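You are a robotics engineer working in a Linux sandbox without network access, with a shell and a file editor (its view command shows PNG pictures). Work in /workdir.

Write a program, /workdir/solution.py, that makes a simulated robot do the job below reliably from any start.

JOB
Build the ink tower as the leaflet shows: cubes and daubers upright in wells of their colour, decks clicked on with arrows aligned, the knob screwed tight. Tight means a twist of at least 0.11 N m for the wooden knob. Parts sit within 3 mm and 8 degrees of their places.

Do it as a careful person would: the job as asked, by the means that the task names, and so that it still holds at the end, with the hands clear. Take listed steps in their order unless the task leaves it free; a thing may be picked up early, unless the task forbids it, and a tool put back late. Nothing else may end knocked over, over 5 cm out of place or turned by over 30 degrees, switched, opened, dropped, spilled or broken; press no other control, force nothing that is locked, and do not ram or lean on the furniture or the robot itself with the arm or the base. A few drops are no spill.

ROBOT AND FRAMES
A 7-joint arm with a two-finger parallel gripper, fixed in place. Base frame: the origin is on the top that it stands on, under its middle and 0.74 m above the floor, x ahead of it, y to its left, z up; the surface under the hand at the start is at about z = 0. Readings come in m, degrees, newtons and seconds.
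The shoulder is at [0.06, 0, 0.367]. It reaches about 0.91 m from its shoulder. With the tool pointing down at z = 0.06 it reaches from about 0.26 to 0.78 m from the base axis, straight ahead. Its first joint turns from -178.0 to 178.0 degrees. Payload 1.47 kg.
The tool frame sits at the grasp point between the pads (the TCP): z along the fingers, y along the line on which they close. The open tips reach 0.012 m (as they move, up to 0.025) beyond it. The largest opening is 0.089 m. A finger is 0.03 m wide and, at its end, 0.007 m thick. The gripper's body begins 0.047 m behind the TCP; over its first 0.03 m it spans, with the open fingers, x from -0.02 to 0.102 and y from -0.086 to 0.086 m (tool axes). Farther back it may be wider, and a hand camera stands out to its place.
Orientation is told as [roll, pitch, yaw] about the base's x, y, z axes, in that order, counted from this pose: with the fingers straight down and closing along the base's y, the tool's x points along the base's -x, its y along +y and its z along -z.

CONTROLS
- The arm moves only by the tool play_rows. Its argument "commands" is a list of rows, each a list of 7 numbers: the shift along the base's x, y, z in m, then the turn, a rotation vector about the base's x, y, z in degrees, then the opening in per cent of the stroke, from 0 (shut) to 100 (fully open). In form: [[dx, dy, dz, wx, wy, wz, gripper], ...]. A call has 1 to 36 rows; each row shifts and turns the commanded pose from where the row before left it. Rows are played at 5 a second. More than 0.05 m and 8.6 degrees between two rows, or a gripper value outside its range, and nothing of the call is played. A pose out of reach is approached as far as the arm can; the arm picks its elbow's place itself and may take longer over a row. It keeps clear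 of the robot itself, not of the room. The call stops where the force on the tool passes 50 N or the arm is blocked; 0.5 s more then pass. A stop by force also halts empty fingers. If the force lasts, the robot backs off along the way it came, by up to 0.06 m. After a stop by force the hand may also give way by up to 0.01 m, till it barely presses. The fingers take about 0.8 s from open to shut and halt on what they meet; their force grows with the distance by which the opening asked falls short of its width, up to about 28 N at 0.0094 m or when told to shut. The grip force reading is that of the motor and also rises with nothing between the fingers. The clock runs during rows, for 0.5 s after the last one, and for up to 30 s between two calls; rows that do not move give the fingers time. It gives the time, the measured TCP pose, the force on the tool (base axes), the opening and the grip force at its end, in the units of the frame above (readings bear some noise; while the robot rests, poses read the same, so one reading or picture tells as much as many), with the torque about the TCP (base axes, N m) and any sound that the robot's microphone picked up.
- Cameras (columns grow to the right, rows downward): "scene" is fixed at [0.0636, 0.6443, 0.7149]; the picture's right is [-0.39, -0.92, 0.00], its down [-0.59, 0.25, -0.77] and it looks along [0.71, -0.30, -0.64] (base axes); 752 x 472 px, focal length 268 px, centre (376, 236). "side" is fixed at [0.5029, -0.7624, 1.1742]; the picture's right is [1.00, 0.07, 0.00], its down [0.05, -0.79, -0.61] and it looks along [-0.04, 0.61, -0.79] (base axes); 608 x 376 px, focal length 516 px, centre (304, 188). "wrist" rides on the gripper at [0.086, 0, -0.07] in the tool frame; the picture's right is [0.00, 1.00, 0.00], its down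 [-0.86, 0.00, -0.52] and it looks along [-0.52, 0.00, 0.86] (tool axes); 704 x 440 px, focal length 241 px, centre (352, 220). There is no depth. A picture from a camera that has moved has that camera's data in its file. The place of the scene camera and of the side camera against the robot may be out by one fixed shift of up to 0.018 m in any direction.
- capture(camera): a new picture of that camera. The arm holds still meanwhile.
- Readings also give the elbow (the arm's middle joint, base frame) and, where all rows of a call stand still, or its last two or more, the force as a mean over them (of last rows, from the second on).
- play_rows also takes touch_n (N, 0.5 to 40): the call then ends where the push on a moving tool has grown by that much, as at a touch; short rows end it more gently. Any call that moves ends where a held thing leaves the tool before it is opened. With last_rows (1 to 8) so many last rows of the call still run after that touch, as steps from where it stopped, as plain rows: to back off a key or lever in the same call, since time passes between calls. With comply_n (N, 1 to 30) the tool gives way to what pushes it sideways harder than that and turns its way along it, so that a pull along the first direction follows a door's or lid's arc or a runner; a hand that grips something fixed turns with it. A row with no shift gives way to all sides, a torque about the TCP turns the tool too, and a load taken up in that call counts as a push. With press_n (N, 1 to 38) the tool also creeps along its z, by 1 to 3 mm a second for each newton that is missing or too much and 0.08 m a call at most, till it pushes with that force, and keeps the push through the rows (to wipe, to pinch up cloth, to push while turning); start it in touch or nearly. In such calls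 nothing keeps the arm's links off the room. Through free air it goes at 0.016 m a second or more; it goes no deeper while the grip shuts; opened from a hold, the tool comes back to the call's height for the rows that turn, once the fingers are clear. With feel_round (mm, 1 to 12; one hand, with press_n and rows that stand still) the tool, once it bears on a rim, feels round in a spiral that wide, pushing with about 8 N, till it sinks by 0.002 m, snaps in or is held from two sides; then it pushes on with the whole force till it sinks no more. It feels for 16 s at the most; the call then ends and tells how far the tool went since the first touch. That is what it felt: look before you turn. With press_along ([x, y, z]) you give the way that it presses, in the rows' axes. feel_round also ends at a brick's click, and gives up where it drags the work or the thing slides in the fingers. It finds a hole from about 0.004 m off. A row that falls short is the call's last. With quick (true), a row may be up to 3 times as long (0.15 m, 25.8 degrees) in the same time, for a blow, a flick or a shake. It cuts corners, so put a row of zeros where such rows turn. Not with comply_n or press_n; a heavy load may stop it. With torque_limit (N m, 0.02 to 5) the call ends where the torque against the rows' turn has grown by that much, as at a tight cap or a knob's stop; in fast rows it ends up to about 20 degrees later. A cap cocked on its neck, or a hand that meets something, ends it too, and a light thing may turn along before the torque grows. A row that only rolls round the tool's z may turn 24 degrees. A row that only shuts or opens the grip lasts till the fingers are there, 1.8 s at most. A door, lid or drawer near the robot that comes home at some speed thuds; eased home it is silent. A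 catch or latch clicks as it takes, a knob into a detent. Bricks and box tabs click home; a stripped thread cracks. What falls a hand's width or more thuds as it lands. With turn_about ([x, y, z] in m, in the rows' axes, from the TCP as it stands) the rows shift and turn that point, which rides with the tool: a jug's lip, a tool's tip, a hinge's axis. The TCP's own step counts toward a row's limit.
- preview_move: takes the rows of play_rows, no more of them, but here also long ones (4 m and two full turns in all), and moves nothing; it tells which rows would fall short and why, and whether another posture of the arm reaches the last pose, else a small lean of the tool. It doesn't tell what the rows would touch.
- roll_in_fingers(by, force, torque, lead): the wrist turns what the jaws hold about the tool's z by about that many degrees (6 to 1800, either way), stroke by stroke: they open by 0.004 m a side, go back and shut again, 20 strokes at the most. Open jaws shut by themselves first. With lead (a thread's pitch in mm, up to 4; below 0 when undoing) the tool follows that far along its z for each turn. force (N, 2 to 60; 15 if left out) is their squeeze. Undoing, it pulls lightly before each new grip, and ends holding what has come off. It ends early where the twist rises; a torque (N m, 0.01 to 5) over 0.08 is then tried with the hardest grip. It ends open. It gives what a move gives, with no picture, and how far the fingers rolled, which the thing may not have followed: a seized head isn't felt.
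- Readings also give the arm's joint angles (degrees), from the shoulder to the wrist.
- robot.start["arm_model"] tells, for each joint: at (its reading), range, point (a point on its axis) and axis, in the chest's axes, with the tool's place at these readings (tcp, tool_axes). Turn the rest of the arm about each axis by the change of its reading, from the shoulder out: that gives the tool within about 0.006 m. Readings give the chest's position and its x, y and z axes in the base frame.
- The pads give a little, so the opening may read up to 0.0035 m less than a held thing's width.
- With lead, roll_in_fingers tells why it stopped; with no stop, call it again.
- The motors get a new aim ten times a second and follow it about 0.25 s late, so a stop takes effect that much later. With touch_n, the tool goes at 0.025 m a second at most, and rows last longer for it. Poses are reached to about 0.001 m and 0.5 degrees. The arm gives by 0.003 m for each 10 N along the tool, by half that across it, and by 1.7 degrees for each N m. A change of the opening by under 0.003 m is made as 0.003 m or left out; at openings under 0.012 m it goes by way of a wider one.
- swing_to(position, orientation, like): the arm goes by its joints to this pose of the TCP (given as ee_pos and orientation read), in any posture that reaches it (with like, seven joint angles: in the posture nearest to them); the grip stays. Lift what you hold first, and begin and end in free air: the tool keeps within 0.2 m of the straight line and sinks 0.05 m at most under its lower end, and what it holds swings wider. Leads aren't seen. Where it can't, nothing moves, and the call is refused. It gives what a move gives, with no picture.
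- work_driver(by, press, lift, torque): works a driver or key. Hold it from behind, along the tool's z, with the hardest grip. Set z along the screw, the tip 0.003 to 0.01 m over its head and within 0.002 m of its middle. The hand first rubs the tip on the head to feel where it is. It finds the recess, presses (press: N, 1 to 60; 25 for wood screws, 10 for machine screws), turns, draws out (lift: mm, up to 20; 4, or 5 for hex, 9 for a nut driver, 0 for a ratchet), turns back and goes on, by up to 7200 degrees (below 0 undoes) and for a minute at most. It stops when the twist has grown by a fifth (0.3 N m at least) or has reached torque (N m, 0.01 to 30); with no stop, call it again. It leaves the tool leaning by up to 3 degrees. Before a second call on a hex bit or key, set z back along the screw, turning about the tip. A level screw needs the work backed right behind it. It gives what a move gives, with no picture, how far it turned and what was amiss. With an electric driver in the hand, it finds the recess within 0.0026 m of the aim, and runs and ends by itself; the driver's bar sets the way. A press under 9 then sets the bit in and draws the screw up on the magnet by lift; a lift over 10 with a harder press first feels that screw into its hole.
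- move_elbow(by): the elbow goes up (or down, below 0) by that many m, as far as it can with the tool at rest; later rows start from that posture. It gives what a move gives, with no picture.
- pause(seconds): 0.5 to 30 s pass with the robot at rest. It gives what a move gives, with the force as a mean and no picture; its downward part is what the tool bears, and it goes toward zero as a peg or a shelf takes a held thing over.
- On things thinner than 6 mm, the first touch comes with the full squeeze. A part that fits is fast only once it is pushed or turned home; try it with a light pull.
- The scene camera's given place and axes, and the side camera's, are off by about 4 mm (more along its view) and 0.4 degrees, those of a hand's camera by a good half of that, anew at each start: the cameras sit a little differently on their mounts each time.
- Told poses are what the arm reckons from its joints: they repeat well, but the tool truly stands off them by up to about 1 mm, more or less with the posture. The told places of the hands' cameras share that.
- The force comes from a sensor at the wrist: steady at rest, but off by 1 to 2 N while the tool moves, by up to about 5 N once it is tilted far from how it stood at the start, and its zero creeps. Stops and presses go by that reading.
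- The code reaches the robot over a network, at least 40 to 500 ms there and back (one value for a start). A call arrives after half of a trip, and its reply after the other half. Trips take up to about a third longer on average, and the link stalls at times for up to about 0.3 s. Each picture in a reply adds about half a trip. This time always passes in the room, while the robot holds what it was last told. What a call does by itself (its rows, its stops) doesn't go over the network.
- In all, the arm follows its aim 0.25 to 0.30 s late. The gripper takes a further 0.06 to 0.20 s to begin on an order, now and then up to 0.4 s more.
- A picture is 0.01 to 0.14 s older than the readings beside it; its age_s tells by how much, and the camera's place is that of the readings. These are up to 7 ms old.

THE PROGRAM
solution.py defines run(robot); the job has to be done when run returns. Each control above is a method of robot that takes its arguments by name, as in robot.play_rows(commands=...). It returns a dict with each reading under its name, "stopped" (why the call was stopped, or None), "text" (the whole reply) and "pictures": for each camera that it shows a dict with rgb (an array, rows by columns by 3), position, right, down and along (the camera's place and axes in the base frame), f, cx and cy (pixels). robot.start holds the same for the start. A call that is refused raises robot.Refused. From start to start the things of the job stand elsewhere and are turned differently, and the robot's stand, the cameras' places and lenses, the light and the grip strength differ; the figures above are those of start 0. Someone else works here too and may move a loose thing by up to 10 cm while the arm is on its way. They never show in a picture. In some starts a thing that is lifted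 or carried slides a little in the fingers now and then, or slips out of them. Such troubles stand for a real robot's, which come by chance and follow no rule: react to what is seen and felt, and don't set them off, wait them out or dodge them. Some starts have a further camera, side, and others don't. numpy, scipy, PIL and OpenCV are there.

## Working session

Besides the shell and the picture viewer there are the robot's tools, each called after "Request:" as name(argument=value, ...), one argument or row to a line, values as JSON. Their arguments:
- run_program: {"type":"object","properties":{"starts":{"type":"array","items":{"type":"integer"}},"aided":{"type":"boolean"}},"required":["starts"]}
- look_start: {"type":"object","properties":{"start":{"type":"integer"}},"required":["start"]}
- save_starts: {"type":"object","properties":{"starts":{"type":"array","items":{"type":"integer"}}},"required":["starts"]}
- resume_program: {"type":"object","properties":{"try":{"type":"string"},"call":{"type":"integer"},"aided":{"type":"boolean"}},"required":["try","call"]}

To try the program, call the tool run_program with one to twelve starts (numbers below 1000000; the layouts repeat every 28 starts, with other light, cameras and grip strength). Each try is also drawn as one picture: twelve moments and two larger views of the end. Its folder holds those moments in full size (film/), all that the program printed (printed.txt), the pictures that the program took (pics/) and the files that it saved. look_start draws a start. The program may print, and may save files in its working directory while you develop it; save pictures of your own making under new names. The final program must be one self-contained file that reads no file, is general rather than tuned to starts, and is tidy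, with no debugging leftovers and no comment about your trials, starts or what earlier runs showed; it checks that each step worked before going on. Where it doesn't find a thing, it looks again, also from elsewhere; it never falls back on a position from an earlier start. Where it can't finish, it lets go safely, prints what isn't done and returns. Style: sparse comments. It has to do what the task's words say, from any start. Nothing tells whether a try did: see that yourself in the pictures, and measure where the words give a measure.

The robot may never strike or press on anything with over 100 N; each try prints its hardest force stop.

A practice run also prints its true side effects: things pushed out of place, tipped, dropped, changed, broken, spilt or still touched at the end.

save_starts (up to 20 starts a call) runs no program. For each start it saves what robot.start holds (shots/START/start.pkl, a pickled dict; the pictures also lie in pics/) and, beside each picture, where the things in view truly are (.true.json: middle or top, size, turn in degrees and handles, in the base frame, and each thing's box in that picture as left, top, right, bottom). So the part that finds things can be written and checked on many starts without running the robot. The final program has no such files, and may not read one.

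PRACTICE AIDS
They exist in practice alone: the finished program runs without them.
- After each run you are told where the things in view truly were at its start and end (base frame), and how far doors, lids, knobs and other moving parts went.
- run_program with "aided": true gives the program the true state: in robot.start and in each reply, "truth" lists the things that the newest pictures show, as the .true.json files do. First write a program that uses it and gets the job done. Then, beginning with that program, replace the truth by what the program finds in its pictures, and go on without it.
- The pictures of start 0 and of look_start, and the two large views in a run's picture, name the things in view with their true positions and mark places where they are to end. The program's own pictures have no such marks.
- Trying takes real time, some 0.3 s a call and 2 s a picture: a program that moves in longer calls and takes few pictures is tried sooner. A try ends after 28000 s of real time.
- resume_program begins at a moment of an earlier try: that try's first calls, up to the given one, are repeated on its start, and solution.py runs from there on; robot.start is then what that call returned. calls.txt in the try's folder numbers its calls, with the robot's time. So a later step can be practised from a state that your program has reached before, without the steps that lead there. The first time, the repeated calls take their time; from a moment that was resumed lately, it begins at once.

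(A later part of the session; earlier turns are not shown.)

```bash
cd /workdir; ls; ls runs; wc -l src/*.py solution.py
```

```text
crop.py
dev
dump.py
exlib.py
kin0.py
lay.png
lay.py
m.png
m1.png
mont.py
mp.py
pics
runs
shots
solution.py
src
start0
003_start2
004_start2
005_start0
005_start10
006_start3
007_start3
008_start3
009_start3
010_start3
011_start3
012_start3
013_start0
013_start1
    73 src/a_head.py
   111 src/b_arm.py
   150 src/c_models.py
   273 src/d_vision.py
   199 src/e_scene.py
   318 src/f_motion.py
   496 src/g_job.py
  1687 solution.py
  3307 total
```

```bash
cd /workdir; cat src/g_job.py
```

```text
# ---------------------------------------------------------------- the job

TIGHT = 0.22  # N m, twice the least that counts as tight


class Builder:
    """Finds the parts and puts them together."""

    def __init__(self, robot):
        self.scene = Scene()
        self.planner = Planner(self.scene)
        self.arm = Arm(robot, self.planner)
        self.table = np.zeros((0, 2))
        self.taken = self.clarity = self.placed = None

    # ---- looking

    def view_from(self, point, height, yaw):
        """A picture from over a point, from higher up if need be; None if the arm can't get there."""
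        arm = self.arm
        for z in np.arange(height, 0.42, 0.04):
            tool = above(point, z, yaw)
            effort, posture = best_posture(tool, arm.q)
            if effort < 150 and self.planner.crowding(shifted(tool, -UP * 0.012), arm.spheres(), arm.held) < 1:
                arm.travel(posture)
                return arm.look()
        return None

    def quarters(self, point):
        """Four yaws round the compass, from the side to which the wrist is turned."""
        return heading(point - SHOULDER) + np.array([48, 136, 224, 312])[::1 if self.arm.q[6] > 0 else -1]

    def survey(self):
        arm, scene = self.arm, self.scene
        views = [View(arm.robot.start['pictures']['wrist'], arm.tool)]
        arm.move(shifted(arm.tool, UP * max(0.36 - arm.tool[2, 3], 0)))
        point = above(arm.tool[:3, 3], 0, 0, reach=(0.33, 0.38))[:3, 3]
        views += filter(None, [self.view_from(point, 0.36, yaw) for yaw in self.quarters(point)])
        scene.backdrop = [(backdrop_model(), find_leaflet(views))]
        scene.find(scene.missing(), views)
        LOG('survey', scene.backdrop[0][1][:2, 3], heading(scene.backdrop[0][1][:, 0]), [p.name for p in scene.missing()])  #D

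    def calibrate(self):
        """Measure the hand camera's offset on the tower base."""
        arm, scene, tower = self.arm, self.scene, self.scene.tower
        self.search(tower)
        views = []
        for yaw, height in zip(self.quarters(tower.pose[:3, 3]), (0.2, 0.11, 0.17, 0.11)):
            view = self.view_from(tower.pose[:3, 3], height, yaw)
            if view is None:
                continue
            before = tower.pose
            if not scene.confirm(tower, view, 0.02) or (views and norm(tower.pose[:3, 3] - before[:3, 3]) > 0.015):
                tower.pose = None
                scene.find([tower], [view])
                raise Trouble('the tower base is not where it was seen')
            views.append(view)
        if len(views) < 3:
            raise Trouble('the tower base cannot be seen from enough sides')
        arm.correction, tower.pose = calibrate(views, tower.model, tower.pose)
        shares = [view.fit(tower.model, tower.pose, (0.5, 0.5, 0.5, 0, 0, 0.2), reaches=(1.5,))[1] for view in views]
        LOG('calibrated', arm.correction[:3, 3] * 1000, tower.pose[:2, 3] * 1000, np.array(shares))  #D
        if min(shares) < 0.45:
            raise Trouble('the views of the tower base disagree')
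        for part in scene.loose:
            if part.pose is not None:
                scene.confirm(part, max(views, key=lambda v: v.sees(part.model, part.pose)), 0.015)
        scene.find(scene.missing(), views)

    def outlooks(self, part):
        """Points, heights and yaws from which to search for a part."""
        scene = self.scene
        known = [p.last_seen[:3, 3] for p in [scene.tower] + scene.loose if p.last_seen is not None]
        chosen = [self.arm.tool[:3, 3] if part.last_seen is None else part.last_seen[:3, 3]]
        known += [np.r_[xy, 0] for xy in self.table]
        for _ in range(min(len(known), 5)):
            chosen.append(max(known, key=lambda p: min(norm((p - c)[:2]) for c in chosen)))
        for point in chosen[part.last_seen is None:]:
            for yaw in self.quarters(point)[[0, 2, 3] if point is not chosen[0] else slice(None)]:
                yield point, 0.22, yaw

    def search(self, part):
        """Look round till a part is found, standing or fallen."""
        if part.pose is not None:
            return
        views = []
        for point, height, yaw in self.outlooks(part):
            view = self.view_from(point, height, yaw)
            if view is not None:
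                views = views[-1:] + [view]
                self.scene.find(self.scene.missing(), views)
                LOG('   search', part.name, [p.name for p in self.scene.missing()])  #D
                if part.pose is not None:
                    return
        raise Trouble(f'the {part.name} is nowhere to be seen')

    def measure_tower(self, view):
        """Refine the tower's pose; False if it doesn't show where it was."""
        scene, tower = self.scene, self.scene.tower
        others = scene.occluders(tower)
        t, share = view.fit(tower.model, tower.pose, (2, 2, 0.7, 0, 0, 2), others)
        if share < 0.6:
            guess = view.match(tower.model, [tower.pose @ pose(rot=turn(2, a)) for a in (0, -4, 4)], 0.015, others)[1]
            t, share = max((t, share), view.fit(tower.model, guess, (3, 3, 0.7, 0, 0, 3), others), key=lambda fit: fit[1])
        LOG('   tower', (t[:3, 3] - tower.pose[:3, 3]) * 1000, 'z %.2f yaw %.2f share %.2f' % (t[2, 3] * 1000, wrap(heading(t[:, 0]) - heading(tower.pose[:, 0])), share))  #D
        if share < 0.45:
            return False
        tower.pose = tower.last_seen = shifted(t, UP * (np.clip(t[2, 3], -0.002, 0.002) - t[2, 3]))
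        return True

    # ---- choosing

    def seats(self, part, grasp=None):
        """Stances that put a part into its place, the best first; a deck's grasp leaves only one."""
        t = self.scene.tower.pose @ pose(part.place)
        tools = [t @ inverse(grasp)] if part.kind.repeat == 360 and grasp is not None else grips(part, t)
        found = [self.planner.stance(part, tool, self.arm.q, part.kind.width + 0.008) for tool in tools]
        found = [s._replace(cost=s.cost + 400 * (s.tool[:2, 0] @ (t - self.scene.tower.pose)[:2, 3])
                            + (part.kind is KNOB) * max(s.posture[6] - 30, 0))
                 for s in found if s and norm((s.hover - s.tool)[:2, 3]) < 1e-6]
        return cheapest(found)

    def direct_picks(self, part, t):
        """Upright grips after which a part can go straight into the tower."""
        picks = self.planner.picks(part, t, self.arm.q)
        if part.kind.repeat != 360:
            return picks
        pairs = [(pick, self.seats(part, inverse(pick.tool) @ t)) for pick in picks]
        return cheapest(pick._replace(cost=pick.cost + seats[0].cost / 2) for pick, seats in pairs if seats)

    def choose_pick(self, part, aside):
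        """The stance in which to take a part, and whether it then has to be set down and taken anew."""
        direct = self.direct_picks(part, part.pose) if part.lean() < 45 and not aside else []
        if direct and direct[0].cost < EASY:
            return direct[0], False
        for pick in self.planner.all_picks(part, self.arm.q)[:6]:
            if direct and direct[0].cost < pick.cost + 60:
                break
            if self.resting_place(part, pick.tool, inverse(pick.tool) @ part.pose, pick.posture):
                return pick, True
        if not direct:
            raise HemmedIn(f'there is no way to take the {part.name}')
        return direct[0], False

    def resting_place(self, part, taken, grasp, like):
        """A stance that sets a part down where it is easy to take; a fallen part is turned a quarter."""
        tilt = attitude(taken)[1]
        if (taken @ grasp)[2, 2] < 0.7:
            tilt -= 90 * np.sign(tilt)
        hull = cv2.convexHull(np.float32(self.table))
        grid = np.stack(np.meshgrid(*[np.arange(-0.7, 0.7, 0.02)] * 2), -1).reshape(-1, 2)
        spots = np.array([(x, y, 0.004) for x, y in grid if cv2.pointPolygonTest(hull, (x, y), True) > -0.01])
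        size = norm(part.model.high[:2])
        room = np.minimum(self.scene.distance(spots, part), self.scene.distance(spots, part, *self.scene.loose) - 0.02) - size
        cost = 0.1 * norm(spots - taken[:3, 3]) + np.maximum(abs(norm((spots - SHOULDER)[:, :2]) - 0.45) - 0.12, 0)
        order = np.argsort(cost - np.minimum(room, 0.06))
        tried = []
        for spot in spots[order][room[order] > 0.008]:
            if len(tried) == 8:
                break
            if any(norm(spot - other) < 0.05 for other in tried):
                continue
            tried.append(spot)
            found = []
            for yaw in range(0, 360, 30):
                t = tool_pose((0, 0, 0), yaw, tilt) @ grasp
                shift = (spot - apply(t, part.model.centre)) * (1, 1, 0) - UP * apply(t, part.model.edges[:, :3])[:, 2].min()
                found.append(self.planner.stance(part, tool_pose(shift, yaw, tilt), like, spread_for(part, grasp), load_of(part, grasp)))
            for stance in cheapest(found)[:3]:
                t = stance.tool @ grasp
                if t[2, 2] < 0.7 or any(pick.cost < EASY for pick in self.direct_picks(part, t)):
                    return stance
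        return None

    # ---- handling

    def go_to(self, stance):
        try:
            self.arm.travel(stance.posture)
        except Trouble:
            self.planner.failed.append(stance.tool)
            raise

    def pick(self, part, to_move=False):
        """Take a part up; tells whether it has to be set down and taken anew."""
        arm, scene = self.arm, self.scene
        stance, aside = self.choose_pick(part, to_move)
        for _ in range(4):
            LOG('   pick', part.name, 'cost %.0f' % stance.cost, np.round(attitude(stance.tool)), (stance.hover - stance.tool)[:3, 3] * 1000, 'aside' if aside else '')  #D
            self.go_to(stance)
            if arm.width < spread_for(part) + 0.02:
                arm.set_fingers(spread_for(part) + 0.025)
            view, before = arm.look(), part.pose
            if not scene.confirm(part, view):
                part.pose = None
            scene.update(view, before[:3, 3], part)
            if part.pose is None:
                raise Trouble(f'the {part.name} is not where it was seen')
            tool = following(stance.tool, part, before)
            LOG('   seen', (part.pose - before)[:3, 3] * 1000)  #D
            fresh = self.planner.pick(part, part.pose, tool, arm.q)
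            if fresh and abs(tool - stance.tool)[:3, 3].max() < 0.015 and fresh.cost < stance.cost + 100 \
                    and abs(part.pose[2, 2] - before[2, 2]) < 0.3 and abs(tool - stance.tool).max() < 0.3:
                break
            stance, aside = self.choose_pick(part, to_move)
        else:
            raise Trouble(f'the {part.name} does not keep still')
        self.grip(part, tool, fresh.hover)
        return aside

    def grip(self, part, tool, hover):
        arm, grasp = self.arm, inverse(tool) @ part.pose
        arm.opening = spread_for(part, grasp)
        arm.move(shifted(tool, (hover - tool)[:3, 3] * 0.8))
        if not arm.reaches(tool):
            self.planner.failed.append(tool)
            raise Trouble(f'the arm cannot get at the {part.name} this way')
        arm.feel((tool - arm.aim)[:3, 3], 0.006, 7)
        if norm((arm.tool - tool)[:3, 3]) > 0.003:
            self.planner.failed.append(tool)
            raise Trouble(f'the hand met something on its way to the {part.name}')
        arm.set_fingers(0)
        if not part.kind.width - 0.0025 < arm.width < girth(part, grasp) + 0.0025:
            raise Trouble(f'the fingers did not close properly on the {part.name}')
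        grasp[[0, 2], 3] = (inverse(arm.tool) @ part.pose)[[0, 2], 3]
        arm.held, arm.grasp, self.taken = part, grasp, tool
        arm.read(arm.reply)
        arm.grasp, self.clarity = self.in_hand(arm.look())
        LOG('   gripped', (arm.grasp - grasp)[:3, 3] * 1000, 'share %.2f' % self.clarity)  #D
        arm.move(shifted(arm.aim, (hover - tool)[:3, 3]))

    def in_hand(self, view):
        """The held part's pose in the tool frame, and the share of its edges that show."""
        arm = self.arm
        level = turn(2, attitude(arm.tool)[0])
        t, share = view.fit(arm.held.model, arm.tool @ arm.grasp, (2, 0.3, 0, 0, 0, 0.3 if arm.held.kind.repeat else 0),
                            self.scene.occluders(arm.held), level, (3, 2, 1.5))
        return inverse(arm.tool) @ t, share

    def check_grip(self, view):
        arm = self.arm
        grasp, share = self.in_hand(view)
        LOG('   in hand', (grasp - arm.grasp)[:3, 3] * 1000, 'share %.2f' % share, arm.width)  #D
        if norm((grasp - arm.grasp)[:3, 3]) > 0.0007 or share < 0.45 * self.clarity:
            raise Trouble(f'the {arm.held.name} has slid in the fingers')

    def let_go(self, way, gap=0.008):
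        arm = self.arm
        arm.held = None
        arm.set_fingers(arm.width + gap)
        arm.move(shifted(arm.aim, way))

    def set_down(self):
        """Put the held part on the table, where it is easy to take."""
        arm, part = self.arm, self.arm.held
        for _ in range(3):
            stance = self.resting_place(part, self.taken, arm.grasp, arm.q)
            if stance is None:
                raise Trouble(f'there is no room to set the {part.name} down')
            LOG('   set down', stance.tool[:3, 3], np.round(attitude(stance.tool)))  #D
            self.go_to(stance)
            self.scene.update(arm.look(), stance.tool[:3, 3], part)
            balls = np.vstack([hand_spheres(arm.width + 0.014), load_of(part, arm.grasp)])
            if self.planner.crowding(stance.tool, balls, part) < np.inf:
                break
        else:
            raise Trouble(f'there is no room to set the {part.name} down')
        way = (stance.hover - stance.tool)[:3, 3]
        arm.move(shifted(stance.tool, way * 0.3))
        arm.feel(-way * 0.3 - UP * 0.004, 0.003, 3)
        if arm.tool[2, 3] > stance.tool[2, 3] + 0.02:
            raise Trouble(f'the {part.name} met something above the table')
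        self.let_go(way, 0.014)
        part.pose = part.last_seen = part.resting(part.middle(), 90 * round(part.lean() / 90), yaw_of(part.pose))

    def insert(self, part):
        """Bring the held part into its place."""
        arm, tower = self.arm, self.scene.tower
        for _ in range(3):
            seats = self.seats(part, arm.grasp)
            if not seats:
                raise Trouble(f'there is no way to bring the {part.name} to its place')
            LOG('   seat cost %.0f' % seats[0].cost)  #D
            self.go_to(seats[0])
            view, planned = arm.look(), tower.pose
            self.check_grip(view)
            if self.measure_tower(view):
                break
            tower.pose = None
            self.scene.find([tower], [view])
            self.search(tower)
        else:
            raise Trouble('the tower cannot be measured')
        for attempt in range(3):
            rot = (tower.pose @ inverse(planned) @ seats[0].tool)[:3, :3]
            seat = pose(apply(tower.pose, part.place) - rot @ arm.grasp[:3, 3], rot)
            over = shifted(seat, UP * (part.kind.depth + 0.004))
            if attempt == 0:
                arm.move(shifted(over, UP * 0.06))
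            arm.move(over)
            view = arm.look()
            self.check_grip(view)
            if part.kind.name != 'deck' and self.measure_tower(view):
                seat = pose(apply(tower.pose, part.place) - rot @ arm.grasp[:3, 3], rot)
            if self.lower(part, seat, attempt == 2):
                return
        raise Trouble(f'the {part.name} does not go into its place')

    def lower(self, part, seat, grope):
        """Lower the held part from just over its place; tells whether it went in."""
        arm = self.arm
        for height in (0.002, 0.0015):
            error = (seat - arm.tool)[:3, 3]
            if norm(error[:2]) > 0.0003:
                arm.move(pose(arm.aim[:3, 3] + error + UP * (part.kind.depth + height), seat[:3, :3]))
        LOG('   aligned', (arm.tool - seat)[:3, 3] * 1000)  #D
        arm.feel(UP * (seat[2, 3] - 0.003 - arm.tool[2, 3]), 0.002, 4)
        LOG('   touched', (arm.tool - seat)[:3, 3] * 1000, 'tool frame', (inverse(seat) @ arm.tool)[:2, 3] * 1000)  #D
        if part.kind is KNOB:
            arm.press(5, 6, roll=120)
            return self.is_fast()
        if arm.tool[2, 3] - seat[2, 3] > 0.001:
            arm.press(8)
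            LOG('   pushed', (arm.tool - seat)[:3, 3] * 1000)  #D
        if grope and arm.tool[2, 3] - seat[2, 3] > part.kind.depth - 0.001:
            arm.press(10, feel_round=3)
            LOG('   felt', (arm.tool - seat)[:3, 3] * 1000)  #D
        if part.kind.name == 'deck':
            return arm.tool[2, 3] - seat[2, 3] < 0.004 and ('snap' in arm.press(25, 8) or 'snap' in arm.press(36, 8) or self.is_fast())
        return arm.tool[2, 3] - seat[2, 3] < 0.002

    def is_fast(self):
        """Whether the held part withstands a light pull."""
        fast = self.arm.feel(UP * 0.005, 0.001, 4)
        LOG('   fast', fast)  #D
        return fast

    def screw(self, knob):
        """Run the started knob down its thread and tighten it."""
        arm = self.arm
        stance = min(self.seats(knob), key=lambda s: s.cost + abs(s.posture[6] + 60), default=None)
        if stance is None:
            raise Trouble('there is no way to get at the knob')
        self.go_to(stance)
        planned = self.scene.tower.pose
        if not self.measure_tower(arm.look()):
            raise Trouble('the tower cannot be measured')
        tool = shifted(self.scene.tower.pose @ inverse(planned) @ stance.tool, UP * 0.002)
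        arm.opening = spread_for(knob)
        arm.move(shifted(tool, UP * 0.03))
        if arm.feel(-UP * 0.026, 0.005, 5):
            raise Trouble('the hand met something on its way to the knob')
        for _ in range(4):
            arm.read(arm.robot.roll_in_fingers(by=1080, force=15, torque=0.05, lead=1.25))
            arm.aim, snug = arm.tool, arm.reply['stopped']
            LOG('   rolled', arm.reply['fingers rolled'], snug, (arm.tool - tool)[:3, 3] * 1000, arm.reply['orientation'], arm.q)  #D
            arm.move(tool_pose(tool[:3, 3], attitude(arm.tool)[0]))
            if snug:
                break
        unloaded, twist_felt = arm.reply['wrist_torque'][2], 0.0
        arm.set_fingers(0)
        for _ in range(20):
            if twist_felt >= TIGHT or abs(arm.width - knob.kind.width) > 0.003:
                break
            arm.move(arm.aim @ pose(rot=turn(2, 3)))
            twist_felt = arm.reply['wrist_torque'][2] - unloaded
            LOG('   twist %.2f' % twist_felt)  #D
        arm.set_fingers(spread_for(knob))
        arm.move(shifted(arm.aim, UP * 0.085))
        if twist_felt < TIGHT:
            raise Trouble('the knob is not tight yet')

    def verify(self, part):
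        """Check by sight that a part sits in its place."""
        arm, scene, tower = self.arm, self.scene, self.scene.tower
        view = arm.look()
        for yaw in self.quarters(tower.pose[:3, 3])[:3]:
            part.pose = tower.pose @ pose(part.place)
            if view is not None and (part.kind.name == 'deck' or self.measure_tower(view)):
                home = part.pose = tower.pose @ pose(part.place)
                t, score, share = scene.identify(part, view, [home], 0.004)
                off = inverse(home) @ t
                LOG('   verify', off[:3, 3] * 1000, 'tool frame', (inverse(arm.tool)[:3, :3] @ (t - home)[:3, 3])[:2] * 1000, 'yaw %.1f score %.2f share %.2f' % (heading(off[:, 0]), score or -1, share))  #D
                if score and score + 0.4 * share > 0.65 and norm(off[:3, 3]) < 0.0025 and abs(heading(off[:, 0])) < 6:
                    if part.kind.name == 'deck':
                        tower.pose = t @ pose(-part.place)
                    return
            view = self.view_from(tower.pose[:3, 3], part.place[2] + 0.14, yaw)
        part.pose = self.placed = None
        raise Trouble(f'the {part.name} is not seen in its place')

    def move_aside(self, part):
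        self.search(part)
        self.pick(part, to_move=True)
        self.set_down()

    def neighbours(self, part, reach):
        near = [p for p in self.scene.loose if p is not part and p.pose is not None]
        return sorted((p for p in near if norm((p.pose - part.pose)[:2, 3]) < reach), key=lambda p: norm((p.pose - part.pose)[:2, 3]))

    def make_room(self):
        """Move aside what the growing tower would hem in."""
        for part in self.neighbours(self.scene.tower, 0.2):
            if part.pose is not None and part is not self.scene.loose[0]:
                later = Planner(self.scene.at_turn_of(part)).all_picks(part, self.arm.q)
                if not (later and later[0].cost < 1.5 * EASY):
                    self.persist(self.move_aside, part, tries=2)

    def fetch(self, part):
        """Get a part into the fingers, upright."""
        for _ in range(5):
            self.search(part)
            try:
                if not self.pick(part):
                    return
                self.set_down()
            except HemmedIn:
                in_way = [p for p in self.neighbours(part, 0.15) if self.planner.all_picks(p, self.arm.q)]
                if not in_way:
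                    raise
                self.move_aside(in_way[0])
        raise Trouble(f'the {part.name} cannot be taken upright')

    def install(self, part):
        if self.placed is not part:
            self.fetch(part)
            self.insert(part)
            self.placed = part
            self.let_go(UP * 0.085)
        if part.kind is KNOB:
            self.screw(part)
        self.verify(part)
        self.scene.build_in(part)

    def recover(self):
        """Get the hand free and empty."""
        arm = self.arm
        if not arm.held and arm.opening < arm.width:
            arm.set_fingers(min(arm.width + 0.012, STROKE))
        if self.planner.crowding(shifted(arm.tool, -UP * 0.025), arm.spheres(), arm.held) > 1 or arm.tool[2, 3] < 0.1:
            arm.feel((UP - arm.tool[:3, 2]) * 0.035, 0.005, 8)
        if arm.held:
            self.set_down()

    def persist(self, step, *args, tries=8):
        """Carry out a step, trying again after trouble; tells whether it worked."""
        for attempt in range(tries):
            try:
                if attempt:
                    self.recover()
                step(*args)
                return True
            except (Trouble, self.arm.robot.Refused) as trouble:
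                print(f'Trouble: {trouble}')
                LOG('!! TROUBLE', trouble, 'call', NCALL())  #D
        return False

    def explore(self):
        """Find the things and calibrate the camera; tells whether that worked."""
        scene = self.scene
        if not (self.persist(self.survey, tries=3) and self.persist(self.calibrate, tries=4)):
            return False
        for part in scene.missing():
            self.persist(self.search, part, tries=1)
        self.table = np.array([p.pose[:2, 3] for p in [scene.tower] + scene.loose if p.pose is not None])
        return True

    def assemble(self):
        for part in list(self.scene.loose):
            LOG('==', part.name, 'call', NCALL(), 'time', self.arm.reply['time'])  #D
            self.planner.failed.clear()
            if part.kind.name == 'deck':
                self.make_room()
            if not self.persist(self.install, part):
                return

    def finish(self):
        """Leave the hand empty and clear."""
        arm = self.arm
        if not self.persist(self.recover, tries=2) and arm.held:
            self.persist(self.put_down_here, tries=2)
        self.persist(self.view_from, arm.tool[:3, 3], 0.36, attitude(arm.tool)[0], tries=2)

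    def put_down_here(self):
        arm = self.arm
        arm.feel(-UP * arm.tool[2, 3], 0.01, 4)
        self.let_go(UP * 0.08)


def run(robot):
    builder = Builder(robot)
    if builder.explore():
        builder.assemble()
    builder.finish()
    left = [part.name for part in builder.scene.loose]
    print('Not done: ' + ', '.join(left) if left else 'The tower is built and its knob is tight.')
```

```bash
cd /workdir; cat src/a_head.py src/b_arm.py src/f_motion.py
```

```text
"""Builds the ink tower: cubes, decks, daubers and knob, in the leaflet's order.

Parts are found by matching solid models to the pictures, the hand camera is calibrated
on the tower base, and each step is checked by touch and by sight. Lengths are in metres.
"""
import copy
from collections import namedtuple

import cv2
import numpy as np
from scipy.spatial.transform import Rotation

MM = 0.001
UP = np.array([0.0, 0.0, 1.0])


class Trouble(Exception):
    """A step did not work out."""


class HemmedIn(Trouble):
    """The hand cannot get at a part."""


# ---------------------------------------------------------------- poses

def turn(axis, degrees):
    """Rotation matrices about x (0), y (1) or z (2)."""
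    a = np.radians(degrees)
    i, j = (axis + 1) % 3, (axis + 2) % 3
    rot = np.zeros(np.shape(a) + (3, 3))
    rot[..., axis, axis] = 1
    rot[..., i, i] = rot[..., j, j] = np.cos(a)
    rot[..., j, i] = np.sin(a)
    rot[..., i, j] = -np.sin(a)
    return rot


def pose(position=(0, 0, 0), rot=np.eye(3)):
    t = np.eye(4)
    t[:3, :3], t[:3, 3] = rot, position
    return t


def inverse(t):
    return pose(-t[:3, :3].T @ t[:3, 3], t[:3, :3].T)


def apply(t, points):
    return np.asarray(points) @ t[:3, :3].T + t[:3, 3]


def shifted(t, shift):
    return pose(t[:3, 3] + shift, t[:3, :3])


def twist(v):
    """The pose of a shift and a rotation vector."""
    return pose(v[:3], Rotation.from_rotvec(v[3:]).as_matrix())


def heading(v):
    return np.degrees(np.arctan2(v[1], v[0]))


def wrap(degrees, period=360):
    return (degrees + period / 2) % period - period / 2


def norm(v):
    return np.linalg.norm(v, axis=-1)


# ---------------------------------------------------------------- arm and hand

DOWN = np.diag([-1.0, 1.0, -1.0])
SHOULDER = np.array([0.06, 0.0, 0.367])
UPPER_ARM = np.array([0.0525, 0.0, 0.293])
FOREARM = np.array([-0.0775, 0.0, 0.3425])
WRIST = np.array([-0.076, 0.0, 0.2468])
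FLANGE = np.diag([-1.0, -1.0, 1.0])
JOINT_MIN = np.array([-175, -116, -175, -3, -175, -95, -175])
JOINT_MAX = np.array([175, 118, 175, 181, 175, 178, 175])
STROKE = 0.0889
CAMERA_MOUNT = pose((0.0856, 0, -0.0701), turn(1, -31.1) @ turn(2, 90))


def tool_pose(position, yaw, tilt=0.0):
    """Fingers down, leaning by tilt about the line on which they close."""
    return pose(position, turn(2, yaw) @ turn(1, tilt) @ DOWN)


def tip_reach(opening):
    return np.sqrt(0.055 ** 2 - (opening / 2 - 0.009) ** 2) - 0.030


def hand_spheres(opening):
    """Rows of x, y, z, radius in the tool frame."""
    tip, half = tip_reach(opening), opening / 2
    balls = [(0, 0, -0.06, 0.02), (0, 0, -0.085, 0.028), (0, 0, -0.145, 0.04),
             (0.07, 0, -0.11, 0.013), (0.05, 0, -0.135, 0.013)]
    for s in (-1, 1):
        balls += [(0, s * 0.035, -0.062, 0.02), (0, s * 0.027, -0.088, 0.028),
                  (0, s * 0.01, -0.115, 0.038), (-0.035, s * 0.015, -0.1, 0.02),
                  (-0.035, s * 0.015, -0.125, 0.02), (0.09, s * 0.008, -0.08, 0.022),
                  (0, s * (half + 0.026), tip - 0.068, 0.016)]
        for x in (-0.008, 0.008):
            balls += [(x, s * (half + 0.011), tip - 0.046, 0.01)]
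        for x in (-0.012, -0.004, 0.004, 0.012):
            balls += [(x, s * (half + r), tip - z, r) for z, r in
                      ((0.0035, 0.0035), (0.01, 0.0035), (0.019, 0.005), (0.028, 0.005))]
    return np.array(balls)


def arm_frames(q):
    """For postures in rows: the links' spheres, and the tool's rotations and places."""
    r3 = turn(2, q[:, 0]) @ turn(1, q[:, 1]) @ turn(2, q[:, 2])
    r4 = r3 @ turn(1, q[:, 3])
    r6 = r4 @ turn(2, q[:, 4]) @ turn(1, q[:, 5])
    elbow = SHOULDER + r3 @ UPPER_ARM
    wrist = elbow + r4 @ FOREARM
    links = [SHOULDER + r3 @ (0, 0, z) for z in (0.08, 0.16, 0.24)] + [elbow]
    links += [elbow + r4 @ (-0.0775, 0, z) for z in (0.06, 0.13, 0.2, 0.27)] + [wrist]
    links += [wrist + r6 @ (-0.076, 0, z) for z in (-0.01, 0.055)]
    return np.stack(links, 1), r6 @ turn(2, q[:, 6]) @ FLANGE, wrist + r6 @ WRIST


LINK_RADII = np.array([0.06, 0.055, 0.055, 0.07, 0.05, 0.045, 0.045, 0.045, 0.055, 0.05, 0.045])


def postures(tool, last_joint=np.arange(-174.0, 175.0, 1.5)):
    """All joint angles that reach a tool pose, for these values of the last joint."""
    q7 = np.tile(last_joint, 2)
    side = np.repeat([1, -1], len(last_joint))
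    r6 = tool[:3, :3] @ FLANGE @ turn(2, -q7)
    back = SHOULDER - tool[:3, 3] + r6 @ WRIST
    upper, fore = norm(UPPER_ARM), norm(FOREARM)
    bend = (norm(back) ** 2 - upper ** 2 - fore ** 2) / (2 * upper * fore)
    straight = heading(UPPER_ARM[[2, 0]]) - heading(FOREARM[[2, 0]])
    q4 = straight + np.degrees(np.arccos(np.clip(bend, -1, 1)))
    v4 = -(turn(1, -q4) @ UPPER_ARM + FOREARM)
    v6 = np.einsum('nji,nj->ni', r6, back)
    sine = -v6[:, 1] / v4[:, 0]
    cosine = side * np.sqrt(np.clip(1 - sine ** 2, 0, 1))
    q5 = np.degrees(np.arctan2(sine, cosine))
    q6 = wrap(np.degrees(np.arctan2(v4[:, 0] * cosine, v4[:, 2]) - np.arctan2(v6[:, 0], v6[:, 2])))
    r3 = r6 @ turn(1, -q6) @ turn(2, -q5) @ turn(1, -q4)
    found = []
    for s in (1, -1):
        q1 = np.degrees(np.arctan2(s * r3[:, 1, 2], s * r3[:, 0, 2]))
        q2 = s * np.degrees(np.arccos(np.clip(r3[:, 2, 2], -1, 1)))
        q3 = np.degrees(np.arctan2(s * r3[:, 2, 1], -s * r3[:, 2, 0]))
        found.append(np.c_[q1, q2, q3, q4, q5, q6, q7][(abs(bend) < 1) & (abs(sine) < 1)])
    q = np.vstack(found)
    return q[((q > JOINT_MIN + 2) & (q < JOINT_MAX - 2)).all(1)]


def box_distance(points, low, high):
    d = np.maximum(np.subtract(low, points), np.subtract(points, high))
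    return norm(np.maximum(d, 0)) + np.minimum(d.max(-1), 0)


def stand_distance(points):
    """Distance from the robot's own plate, foot and column."""
    plate = box_distance(points, (-0.22, -0.128, 0.066), (0.136, 0.222, 0.1))
    foot = np.hypot(np.maximum(norm(points[..., :2]) - 0.115, 0), np.maximum(points[..., 2] - 0.07, 0))
    column = box_distance(points, (0.06, 0, 0.1), SHOULDER) - 0.06
    return np.minimum(np.minimum(plate, foot), column)


def self_clearance(links, rot, tcp):
    """Clearance of postures from the robot itself."""
    head = np.array([(0, 0, -0.13), (0.09, 0, -0.08), (0, 0, -0.06)])
    hand = tcp[:, None] + np.einsum('nij,kj->nki', rot, head)
    outer = np.concatenate([links[:, 6:], hand], 1)
    radii = np.r_[LINK_RADII[6:], 0.045, 0.025, 0.03]
    stand = (stand_distance(outer) - radii).min(1)
    upper = norm(outer[:, 1:, None] - links[:, None, :3]) - radii[1:, None] - LINK_RADII[:3]
    fore = norm(hand[:, :, None] - links[:, None, 5:8]) - radii[-3:, None] - LINK_RADII[5:8]
    mast = (norm(links[..., :2] - (-0.14, 0.15)) - 0.035 - LINK_RADII).min(1)
    behind = (links[..., 0] - LINK_RADII + 0.23).min(1)
    return np.min([stand, upper.min((1, 2)), fore.min((1, 2)), mast, behind], 0)


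# ---------------------------------------------------------------- planning

# A way to stand at a part: the tool's pose there, the pose it comes from, and the posture for that.
Stance = namedtuple('Stance', 'cost tool hover posture')
EASY = 220


def cheapest(stances):
    return sorted(filter(None, stances), key=lambda s: s.cost)


def best_posture(tool, like, pull=0.1):
    """The cost of the most natural posture for a tool pose, and that posture."""
    last_joint = np.arange(-174.0, 175.0, 1.5)
    for fine in (False, True):
        q = postures(tool, last_joint)
        if not len(q):
            return np.inf, None
        # With the upper arm upright, joints 1 and 3 trade angles too fast for the coarse steps.
        shoulder = 1 if fine else np.clip(abs(q[:, 1]) / 25, 0.02, 1)
        clearance = self_clearance(*arm_frames(q))
        cost = shoulder * (abs(q[:, 2]) + 0.5 * abs(wrap(q[:, 0] - heading(tool[:3, 3] - SHOULDER)))) + 0.3 * abs(q[:, 4])
        cost += 4 * np.maximum(q[:, 3] - 172, 0) + 4 * np.maximum(48 - q[:, 3], 0) + np.maximum(abs(q[:, 6]) - 155, 0)
        cost += np.where(clearance < 0.008, np.inf, 3000 * np.maximum(0.03 - clearance, 0))
        change = abs(q - like)
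        k = (cost + pull * (change.sum(1) - (1 - shoulder) * change[:, [0, 2]].sum(1))).argmin()
        last_joint = q[k, 6] + np.linspace(-1.5, 1.5, 121)
    return cost[k], q[k]


def pose_of(q):
    _, rot, tcp = arm_frames(q[None])
    return pose(tcp[0], rot[0])


def above(point, height, yaw, tilt=0.0, reach=(0.3, 0.6)):
    """A tool pose over a point, drawn into the ring that the arm reaches with ease."""
    out = (point - SHOULDER) * (1, 1, 0)
    return tool_pose(SHOULDER * (1, 1, 0) + out * np.clip(norm(out), *reach) / norm(out) + UP * height, yaw, tilt)


def attitude(tool):
    """The yaw and tilt of a tool pose."""
    yaw = heading(tool[:3, 1]) - 90
    along = turn(2, -yaw) @ tool[:3, 2]
    return yaw, np.degrees(np.arctan2(-along[0], -along[2]))


def spheres_at(links_rot_tcp, balls):
    _, rot, tcp = links_rot_tcp
    return tcp[:, None] + np.einsum('nij,kj->nki', rot, balls[:, :3])


def girth(part, grasp=np.eye(4)):
    """A part's width between the fingers."""
    return part.kind.width * (abs(grasp[1, :2]).sum() if part.kind is CUBE else 1)


def spread_for(part, grasp=np.eye(4)):
    """The opening with which the fingers go round a part."""
    return girth(part, grasp) + 0.014


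def grips(part, t, tilts=(0,), skews=(0,)):
    """Tool poses that take a part at pose t, leaning by these tilts from its axis."""
    kind = part.kind
    if t[2, 2] < -0.5:
        t = t @ pose(UP * part.model.high[2], turn(1, 180))
    fingers = hand_spheres(kind.width)
    for tilt in tilts:
        height = max(kind.tips, kind.lowest + 0.015 * np.sin(np.radians(abs(tilt))))
        for yaw in np.add.outer(range(0, 360, 90 if kind.repeat else 30), skews).ravel():
            tool = t @ tool_pose(UP * height, yaw, tilt) @ pose((0, 0, -tip_reach(kind.width)))
            if abs(tool[2, 1]) < 0.1 and tool[2, 2] < -0.5:
                lowest = (apply(tool, fingers[:, :3])[:, 2] - fingers[:, 3])[fingers[:, 3] < 0.008].min()
                yield shifted(tool, UP * max(0.0035 - lowest, 0))


def following(tool, part, before):
    """A grip that was planned for a part's former pose, moved along with the part."""
    yaw = wrap(yaw_of(part.pose) - yaw_of(before), 360 if 45 < part.lean() < 135 else part.kind.repeat or 1e-9)
    middle = apply(before, part.model.centre)
    return pose(part.middle(), turn(2, yaw)) @ shifted(tool, -middle)


def load_of(part, grasp):
    balls = part.spheres()
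    return np.c_[apply(grasp, balls[:, :3]), balls[:, 3]]


class Planner:
    """Finds stances and ways that keep clear of the things in a scene."""

    def __init__(self, scene):
        self.scene = scene
        self.failed = []

    def crowding(self, tool, balls, *skip):
        """The cost of having the hand there; inf if it would touch something."""
        points, radii = apply(tool, balls[:, :3]), balls[:, 3]
        body = radii > 0.008
        gap, lifted = (self.scene.distance(points + UP * z, *skip) - radii for z in (0, 0.005))
        gap[body] = np.minimum(gap, points[:, 2] - radii)[body]
        stand = (stand_distance(points) - radii).min()
        if (gap < np.where(body, 0.003, 0.001)).any() or stand < 0.018:
            return np.inf
        tight = 1 - np.where(body, gap / 0.018, lifted / 0.007)
        return 250 * max(tight.max(), 0) ** 2 + 6000 * max(0.032 - stand, 0)

    def stance(self, part, tool, like, opening, load=np.zeros((0, 4))):
        """The best way in to a tool pose at a part, with a load's spheres on the way; None if there is none."""
        balls = np.vstack([hand_spheres(opening), hand_spheres(part.kind.width)])
        tight = self.crowding(tool, balls, part)
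        if tight == np.inf or not len(postures(tool)):
            return None
        habit = 1.5 * abs(attitude(tool)[1]) + 150 * sum(abs(tool - t).max() < 0.02 for t in self.failed)
        out = (tool[:3, 3] - SHOULDER) * (1, 1, 0)
        sideways = out / norm(out) * np.sign(0.45 - norm(out))
        ways = [UP * 0.09, UP * 0.085 + sideways * 0.03, UP * 0.06 + sideways * 0.06]
        if abs(tool[2, 2]) < 0.99:
            ways.append(-tool[:3, 2] * 0.09)
        best = None
        for k, way in enumerate(ways):
            on_way = max(self.crowding(shifted(tool, way * s), np.vstack([balls, load]) if s > 0.2 else balls, part)
                         for s in (0.12, 0.3, 0.5, 0.75, 1))
            first, posture = best_posture(shifted(tool, way), like) if on_way < np.inf else (np.inf, None)
            last, q = best_posture(tool, posture, 1.5) if first < np.inf else (np.inf, None)
            if last == np.inf:
                continue
            links = arm_frames(np.array([q, posture]))[0]
            if norm(links[0] - links[1]).max() > 0.2 or (self.scene.distance(links, part) - LINK_RADII).min() < 0.015:
                continue
            cost = max(tight, on_way) + (first + last) / 2 + 0.08 * abs(posture - like).sum() + habit + 20 * (k > 0)
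            if best is None or cost < best.cost:
                best = Stance(cost, tool, shifted(tool, way), posture)
            if on_way <= tight + 20 and first < last + 20:
                break
        return best

    def pick(self, part, t, tool, like):
        grasp = inverse(tool) @ t
        stance = self.stance(part, tool, like, spread_for(part, grasp), load_of(part, grasp))
        return stance and stance._replace(cost=stance.cost + 6000 * (girth(part, grasp) - part.kind.width))

    def picks(self, part, t, like, tilts=(0,), skews=(0,)):
        """Stances that take a part at pose t, the best first."""
        return cheapest(self.pick(part, t, tool, like) for tool in grips(part, t, tilts, skews))

    def all_picks(self, part, like):
        """Stances that get a part off the table in any grip, the best first."""
        tilts = (0, 15, -15, 25, -25, 35, -35, 45, -45, 52, -52) if part.lean() < 45 else (35, -35, 45, -45, 55, -55)
        picks = self.picks(part, part.pose, like, tilts)
        if part.kind is CUBE and part.lean() < 45 and not (picks and picks[0].cost < EASY):
            picks += self.picks(part, part.pose, like, tilts, (-30, -15, 15, 30))
        return cheapest(picks)

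    def passable(self, a, b, balls, *skip):
        """Whether the arm can go by its joints from one posture to another."""
        frames = arm_frames(np.linspace(a, b, int(abs(b - a).max() / 3) + 4))
        points = spheres_at(frames, balls)
        things = np.minimum((self.scene.distance(points, *skip) - balls[:, 3]).min(1),
                            (self.scene.distance(frames[0], *skip) - LINK_RADII).min(1))
        itself = np.minimum((stand_distance(points) - balls[:, 3]).min(1), self_clearance(*frames))
        height = (points[..., 2] - balls[:, 3]).min(1)
        gone, left = (norm(points - points[k]).max(1) for k in (0, -1))
        return all((gap > np.minimum(np.minimum(gap[0] + slope * gone, gap[-1] + slope * left), wanted) - 0.004).all()
                   for gap, slope, wanted in ((things, 0.1, 0.028), (itself, 0, 0.03), (height, 0.1, 0.085)))

    def routes(self, start, goal, balls, *skip):
        """Clear chains of postures to a goal, the lowest first."""
        def raised(q, by):
            if not by:
                return q
            tool = pose_of(q)
            yaw, tilt = attitude(tool)
            ease = min(by / 0.2, 1)
            tool = above(tool[:3, 3], min(tool[2, 3] + by, 0.4), yaw, tilt * (1 - ease), (0.2 + 0.14 * ease, 0.8 - 0.3 * ease))
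            effort, posture = best_posture(tool, q, 0.6)
            return posture if effort < np.inf and self.crowding(tool, balls, *skip) < np.inf else None

        rises = (0, 0.05, 0.1, 0.17, 0.25)
        outs, ins = ([raised(q, by) for by in rises] for q in (start, goal))
        for i, j in sorted(np.ndindex(5, 5), key=lambda ij: sum(ij) + 2 * np.count_nonzero(ij)):
            chain = [start] + [outs[i]] * (i > 0) + [ins[j]] * (j > 0) + [goal]
            if all(q is not None for q in chain) and all(self.passable(a, b, balls, *skip) for a, b in zip(chain, chain[1:])):
                yield chain[1:]


# ---------------------------------------------------------------- the robot

class Arm:
    """The robot's readings, its moves and what it holds."""

    def __init__(self, robot, planner):
        self.robot, self.planner = robot, planner
        self.opening = STROKE
        self.held = self.grasp = None
        self.correction, self.offsets = np.eye(4), []
        self.read(robot.start)
        self.aim = self.tool

    def read(self, reply):
        self.reply, self.width, self.q = reply, reply['width'], np.array(reply['joint angles'])
        self.tool = pose(reply['ee_pos'], Rotation.from_euler('xyz', reply['orientation'], degrees=True).as_matrix() @ DOWN)
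        if reply['stopped']:
            self.aim = self.tool
        if self.held:
            part = self.held
            part.pose = part.last_seen = self.tool @ self.grasp
            if self.width < part.kind.width - 0.008:
                self.held = part.pose = None
                raise Trouble(f'the {part.name} slipped out of the fingers')

    def spheres(self):
        balls = hand_spheres(np.clip(self.width, 0.01, STROKE))
        if self.held:
            load = self.held.spheres()
            balls = np.vstack([balls, np.c_[apply(self.grasp, load[:, :3]), load[:, 3]]])
        return balls

    def rows(self, goal, step):
        shift = goal[:3, 3] - self.aim[:3, 3]
        roll = Rotation.from_matrix(goal[:3, :3] @ self.aim[:3, :3].T).as_rotvec(degrees=True)
        count = int(np.clip(np.ceil(max(norm(shift) / step, norm(roll) / 8)), 1, 34))
        return [np.r_[shift / count, roll / count, min(100 * self.opening / STROKE, 100)].tolist()] * count

    def play(self, rows, **options):
        self.read(self.robot.play_rows(commands=rows, **options))
        LOG('      play', self.tool[:3, 3] * 1000, (self.tool - self.aim)[:3, 3] * 1000, self.width, self.reply['ft_force'], options or '', (self.reply['stopped'] or '')[:70], self.reply.get('heard', ''))  #D

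    def move(self, goal, step=0.025):
        """Go straight to a pose and settle there."""
        for _ in range(2):
            rows, self.aim = self.rows(goal, step), goal
            self.play(rows + self.rows(goal, 1) * 2)
            if norm((self.tool - goal)[:3, 3]) < 0.003:
                return
            self.aim = self.tool
            if self.reply['stopped']:
                break
        raise Trouble('the arm fell short of its aim')

    def feel(self, shift, step, force):
        """Shift the tool till it meets this force; tells whether it did."""
        start, goal = self.aim, shifted(self.aim, shift)
        rows, self.aim = self.rows(goal, step), goal
        self.play(rows, touch_n=force)
        if self.reply['stopped']:
            self.aim = shifted(start, shift * ((self.tool - start)[:3, 3] @ shift) / (shift @ shift))
        return bool(self.reply['stopped'])

    def press(self, force, count=5, roll=0.0, **options):
        """Push along the fingers for some rows, then ease off; tells what was heard."""
        self.aim = self.aim @ pose(rot=turn(2, roll))
        row = np.r_[0, 0, 0, self.aim[:3, 2] * roll / count, 0].tolist()
        self.play([row] * count, press_n=force, **options)
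        heard = self.reply.get('heard', '')
        self.play([[0] * 7] * 3, press_n=1.5)
        self.aim = self.aim @ pose((0, 0, (inverse(self.aim) @ self.tool)[2, 3]))
        return heard

    def set_fingers(self, opening):
        self.opening = opening
        self.play(self.rows(self.aim, 1))

    def reaches(self, goal):
        return 'fall short' not in self.robot.preview_move(commands=self.rows(goal, 0.02))['text']

    def swing(self, goal):
        """Go by the joints to a posture, in pieces that stay near their straight lines."""
        for _ in range(6):
            path = np.linspace(self.q, goal, 21)
            tcp = arm_frames(path)[2]
            stops = [k for k in range(20, 2, -1) if (k == 20 or k < 17 and abs(path[k, 5]) > 10)
                     and norm(tcp[:k + 1] - np.linspace(tcp[0], tcp[k], k + 1)).max() < 0.16
                     and tcp[:k + 1, 2].min() > tcp[[0, k], 2].min() - 0.035]
            reached = next((k for k in stops[::2] if self.swing_to(path[k])), None)
            if reached in (None, 20):
                break
        return reached == 20

    def swing_to(self, q):
        tool = pose_of(q)
        angles = Rotation.from_matrix(tool[:3, :3] @ DOWN).as_euler('xyz', degrees=True)
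        try:
            reply = self.robot.swing_to(position=tool[:3, 3].tolist(), orientation=angles.tolist(), like=q.tolist())
        except self.robot.Refused:
            LOG('      REFUSED', self.q.round(), q.round())  #D
            return False
        self.aim = tool
        LOG('      swing', tool[:3, 3] * 1000, np.round(attitude(tool)), q.round(), 'dq %.0f' % abs(reply['joint angles'] - q).max(), reply['time'], (reply['stopped'] or '')[:90], reply.get('heard', ''))  #D
        self.read(reply)
        if reply['stopped']:
            raise Trouble('the arm was stopped on its way')
        return True

    def travel(self, goal):
        for _ in range(3):
            start = self.q
            for chain in self.planner.routes(start, goal, self.spheres(), self.held):
                if all(self.swing(q) for q in chain):
                    return
                if self.q is not start:
                    break
            else:
                break
        raise Trouble('there is no clear way')

    def look(self):
        """A picture; its camera's place, less its steady offset, also tells where the tool has settled."""
        picture = self.robot.capture(camera='wrist')['pictures']['wrist']
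        axes = Rotation.from_matrix(np.c_[picture['right'], picture['down'], picture['along']]).as_matrix()
        tool = pose(picture['position'], axes) @ inverse(CAMERA_MOUNT)
        self.offsets.append((tool - self.tool)[:3, 3])
        self.tool = shifted(tool, -np.mean(self.offsets, 0))
        return View(picture, self.tool, self.correction, np.clip(self.width, 0.002, STROKE))
```

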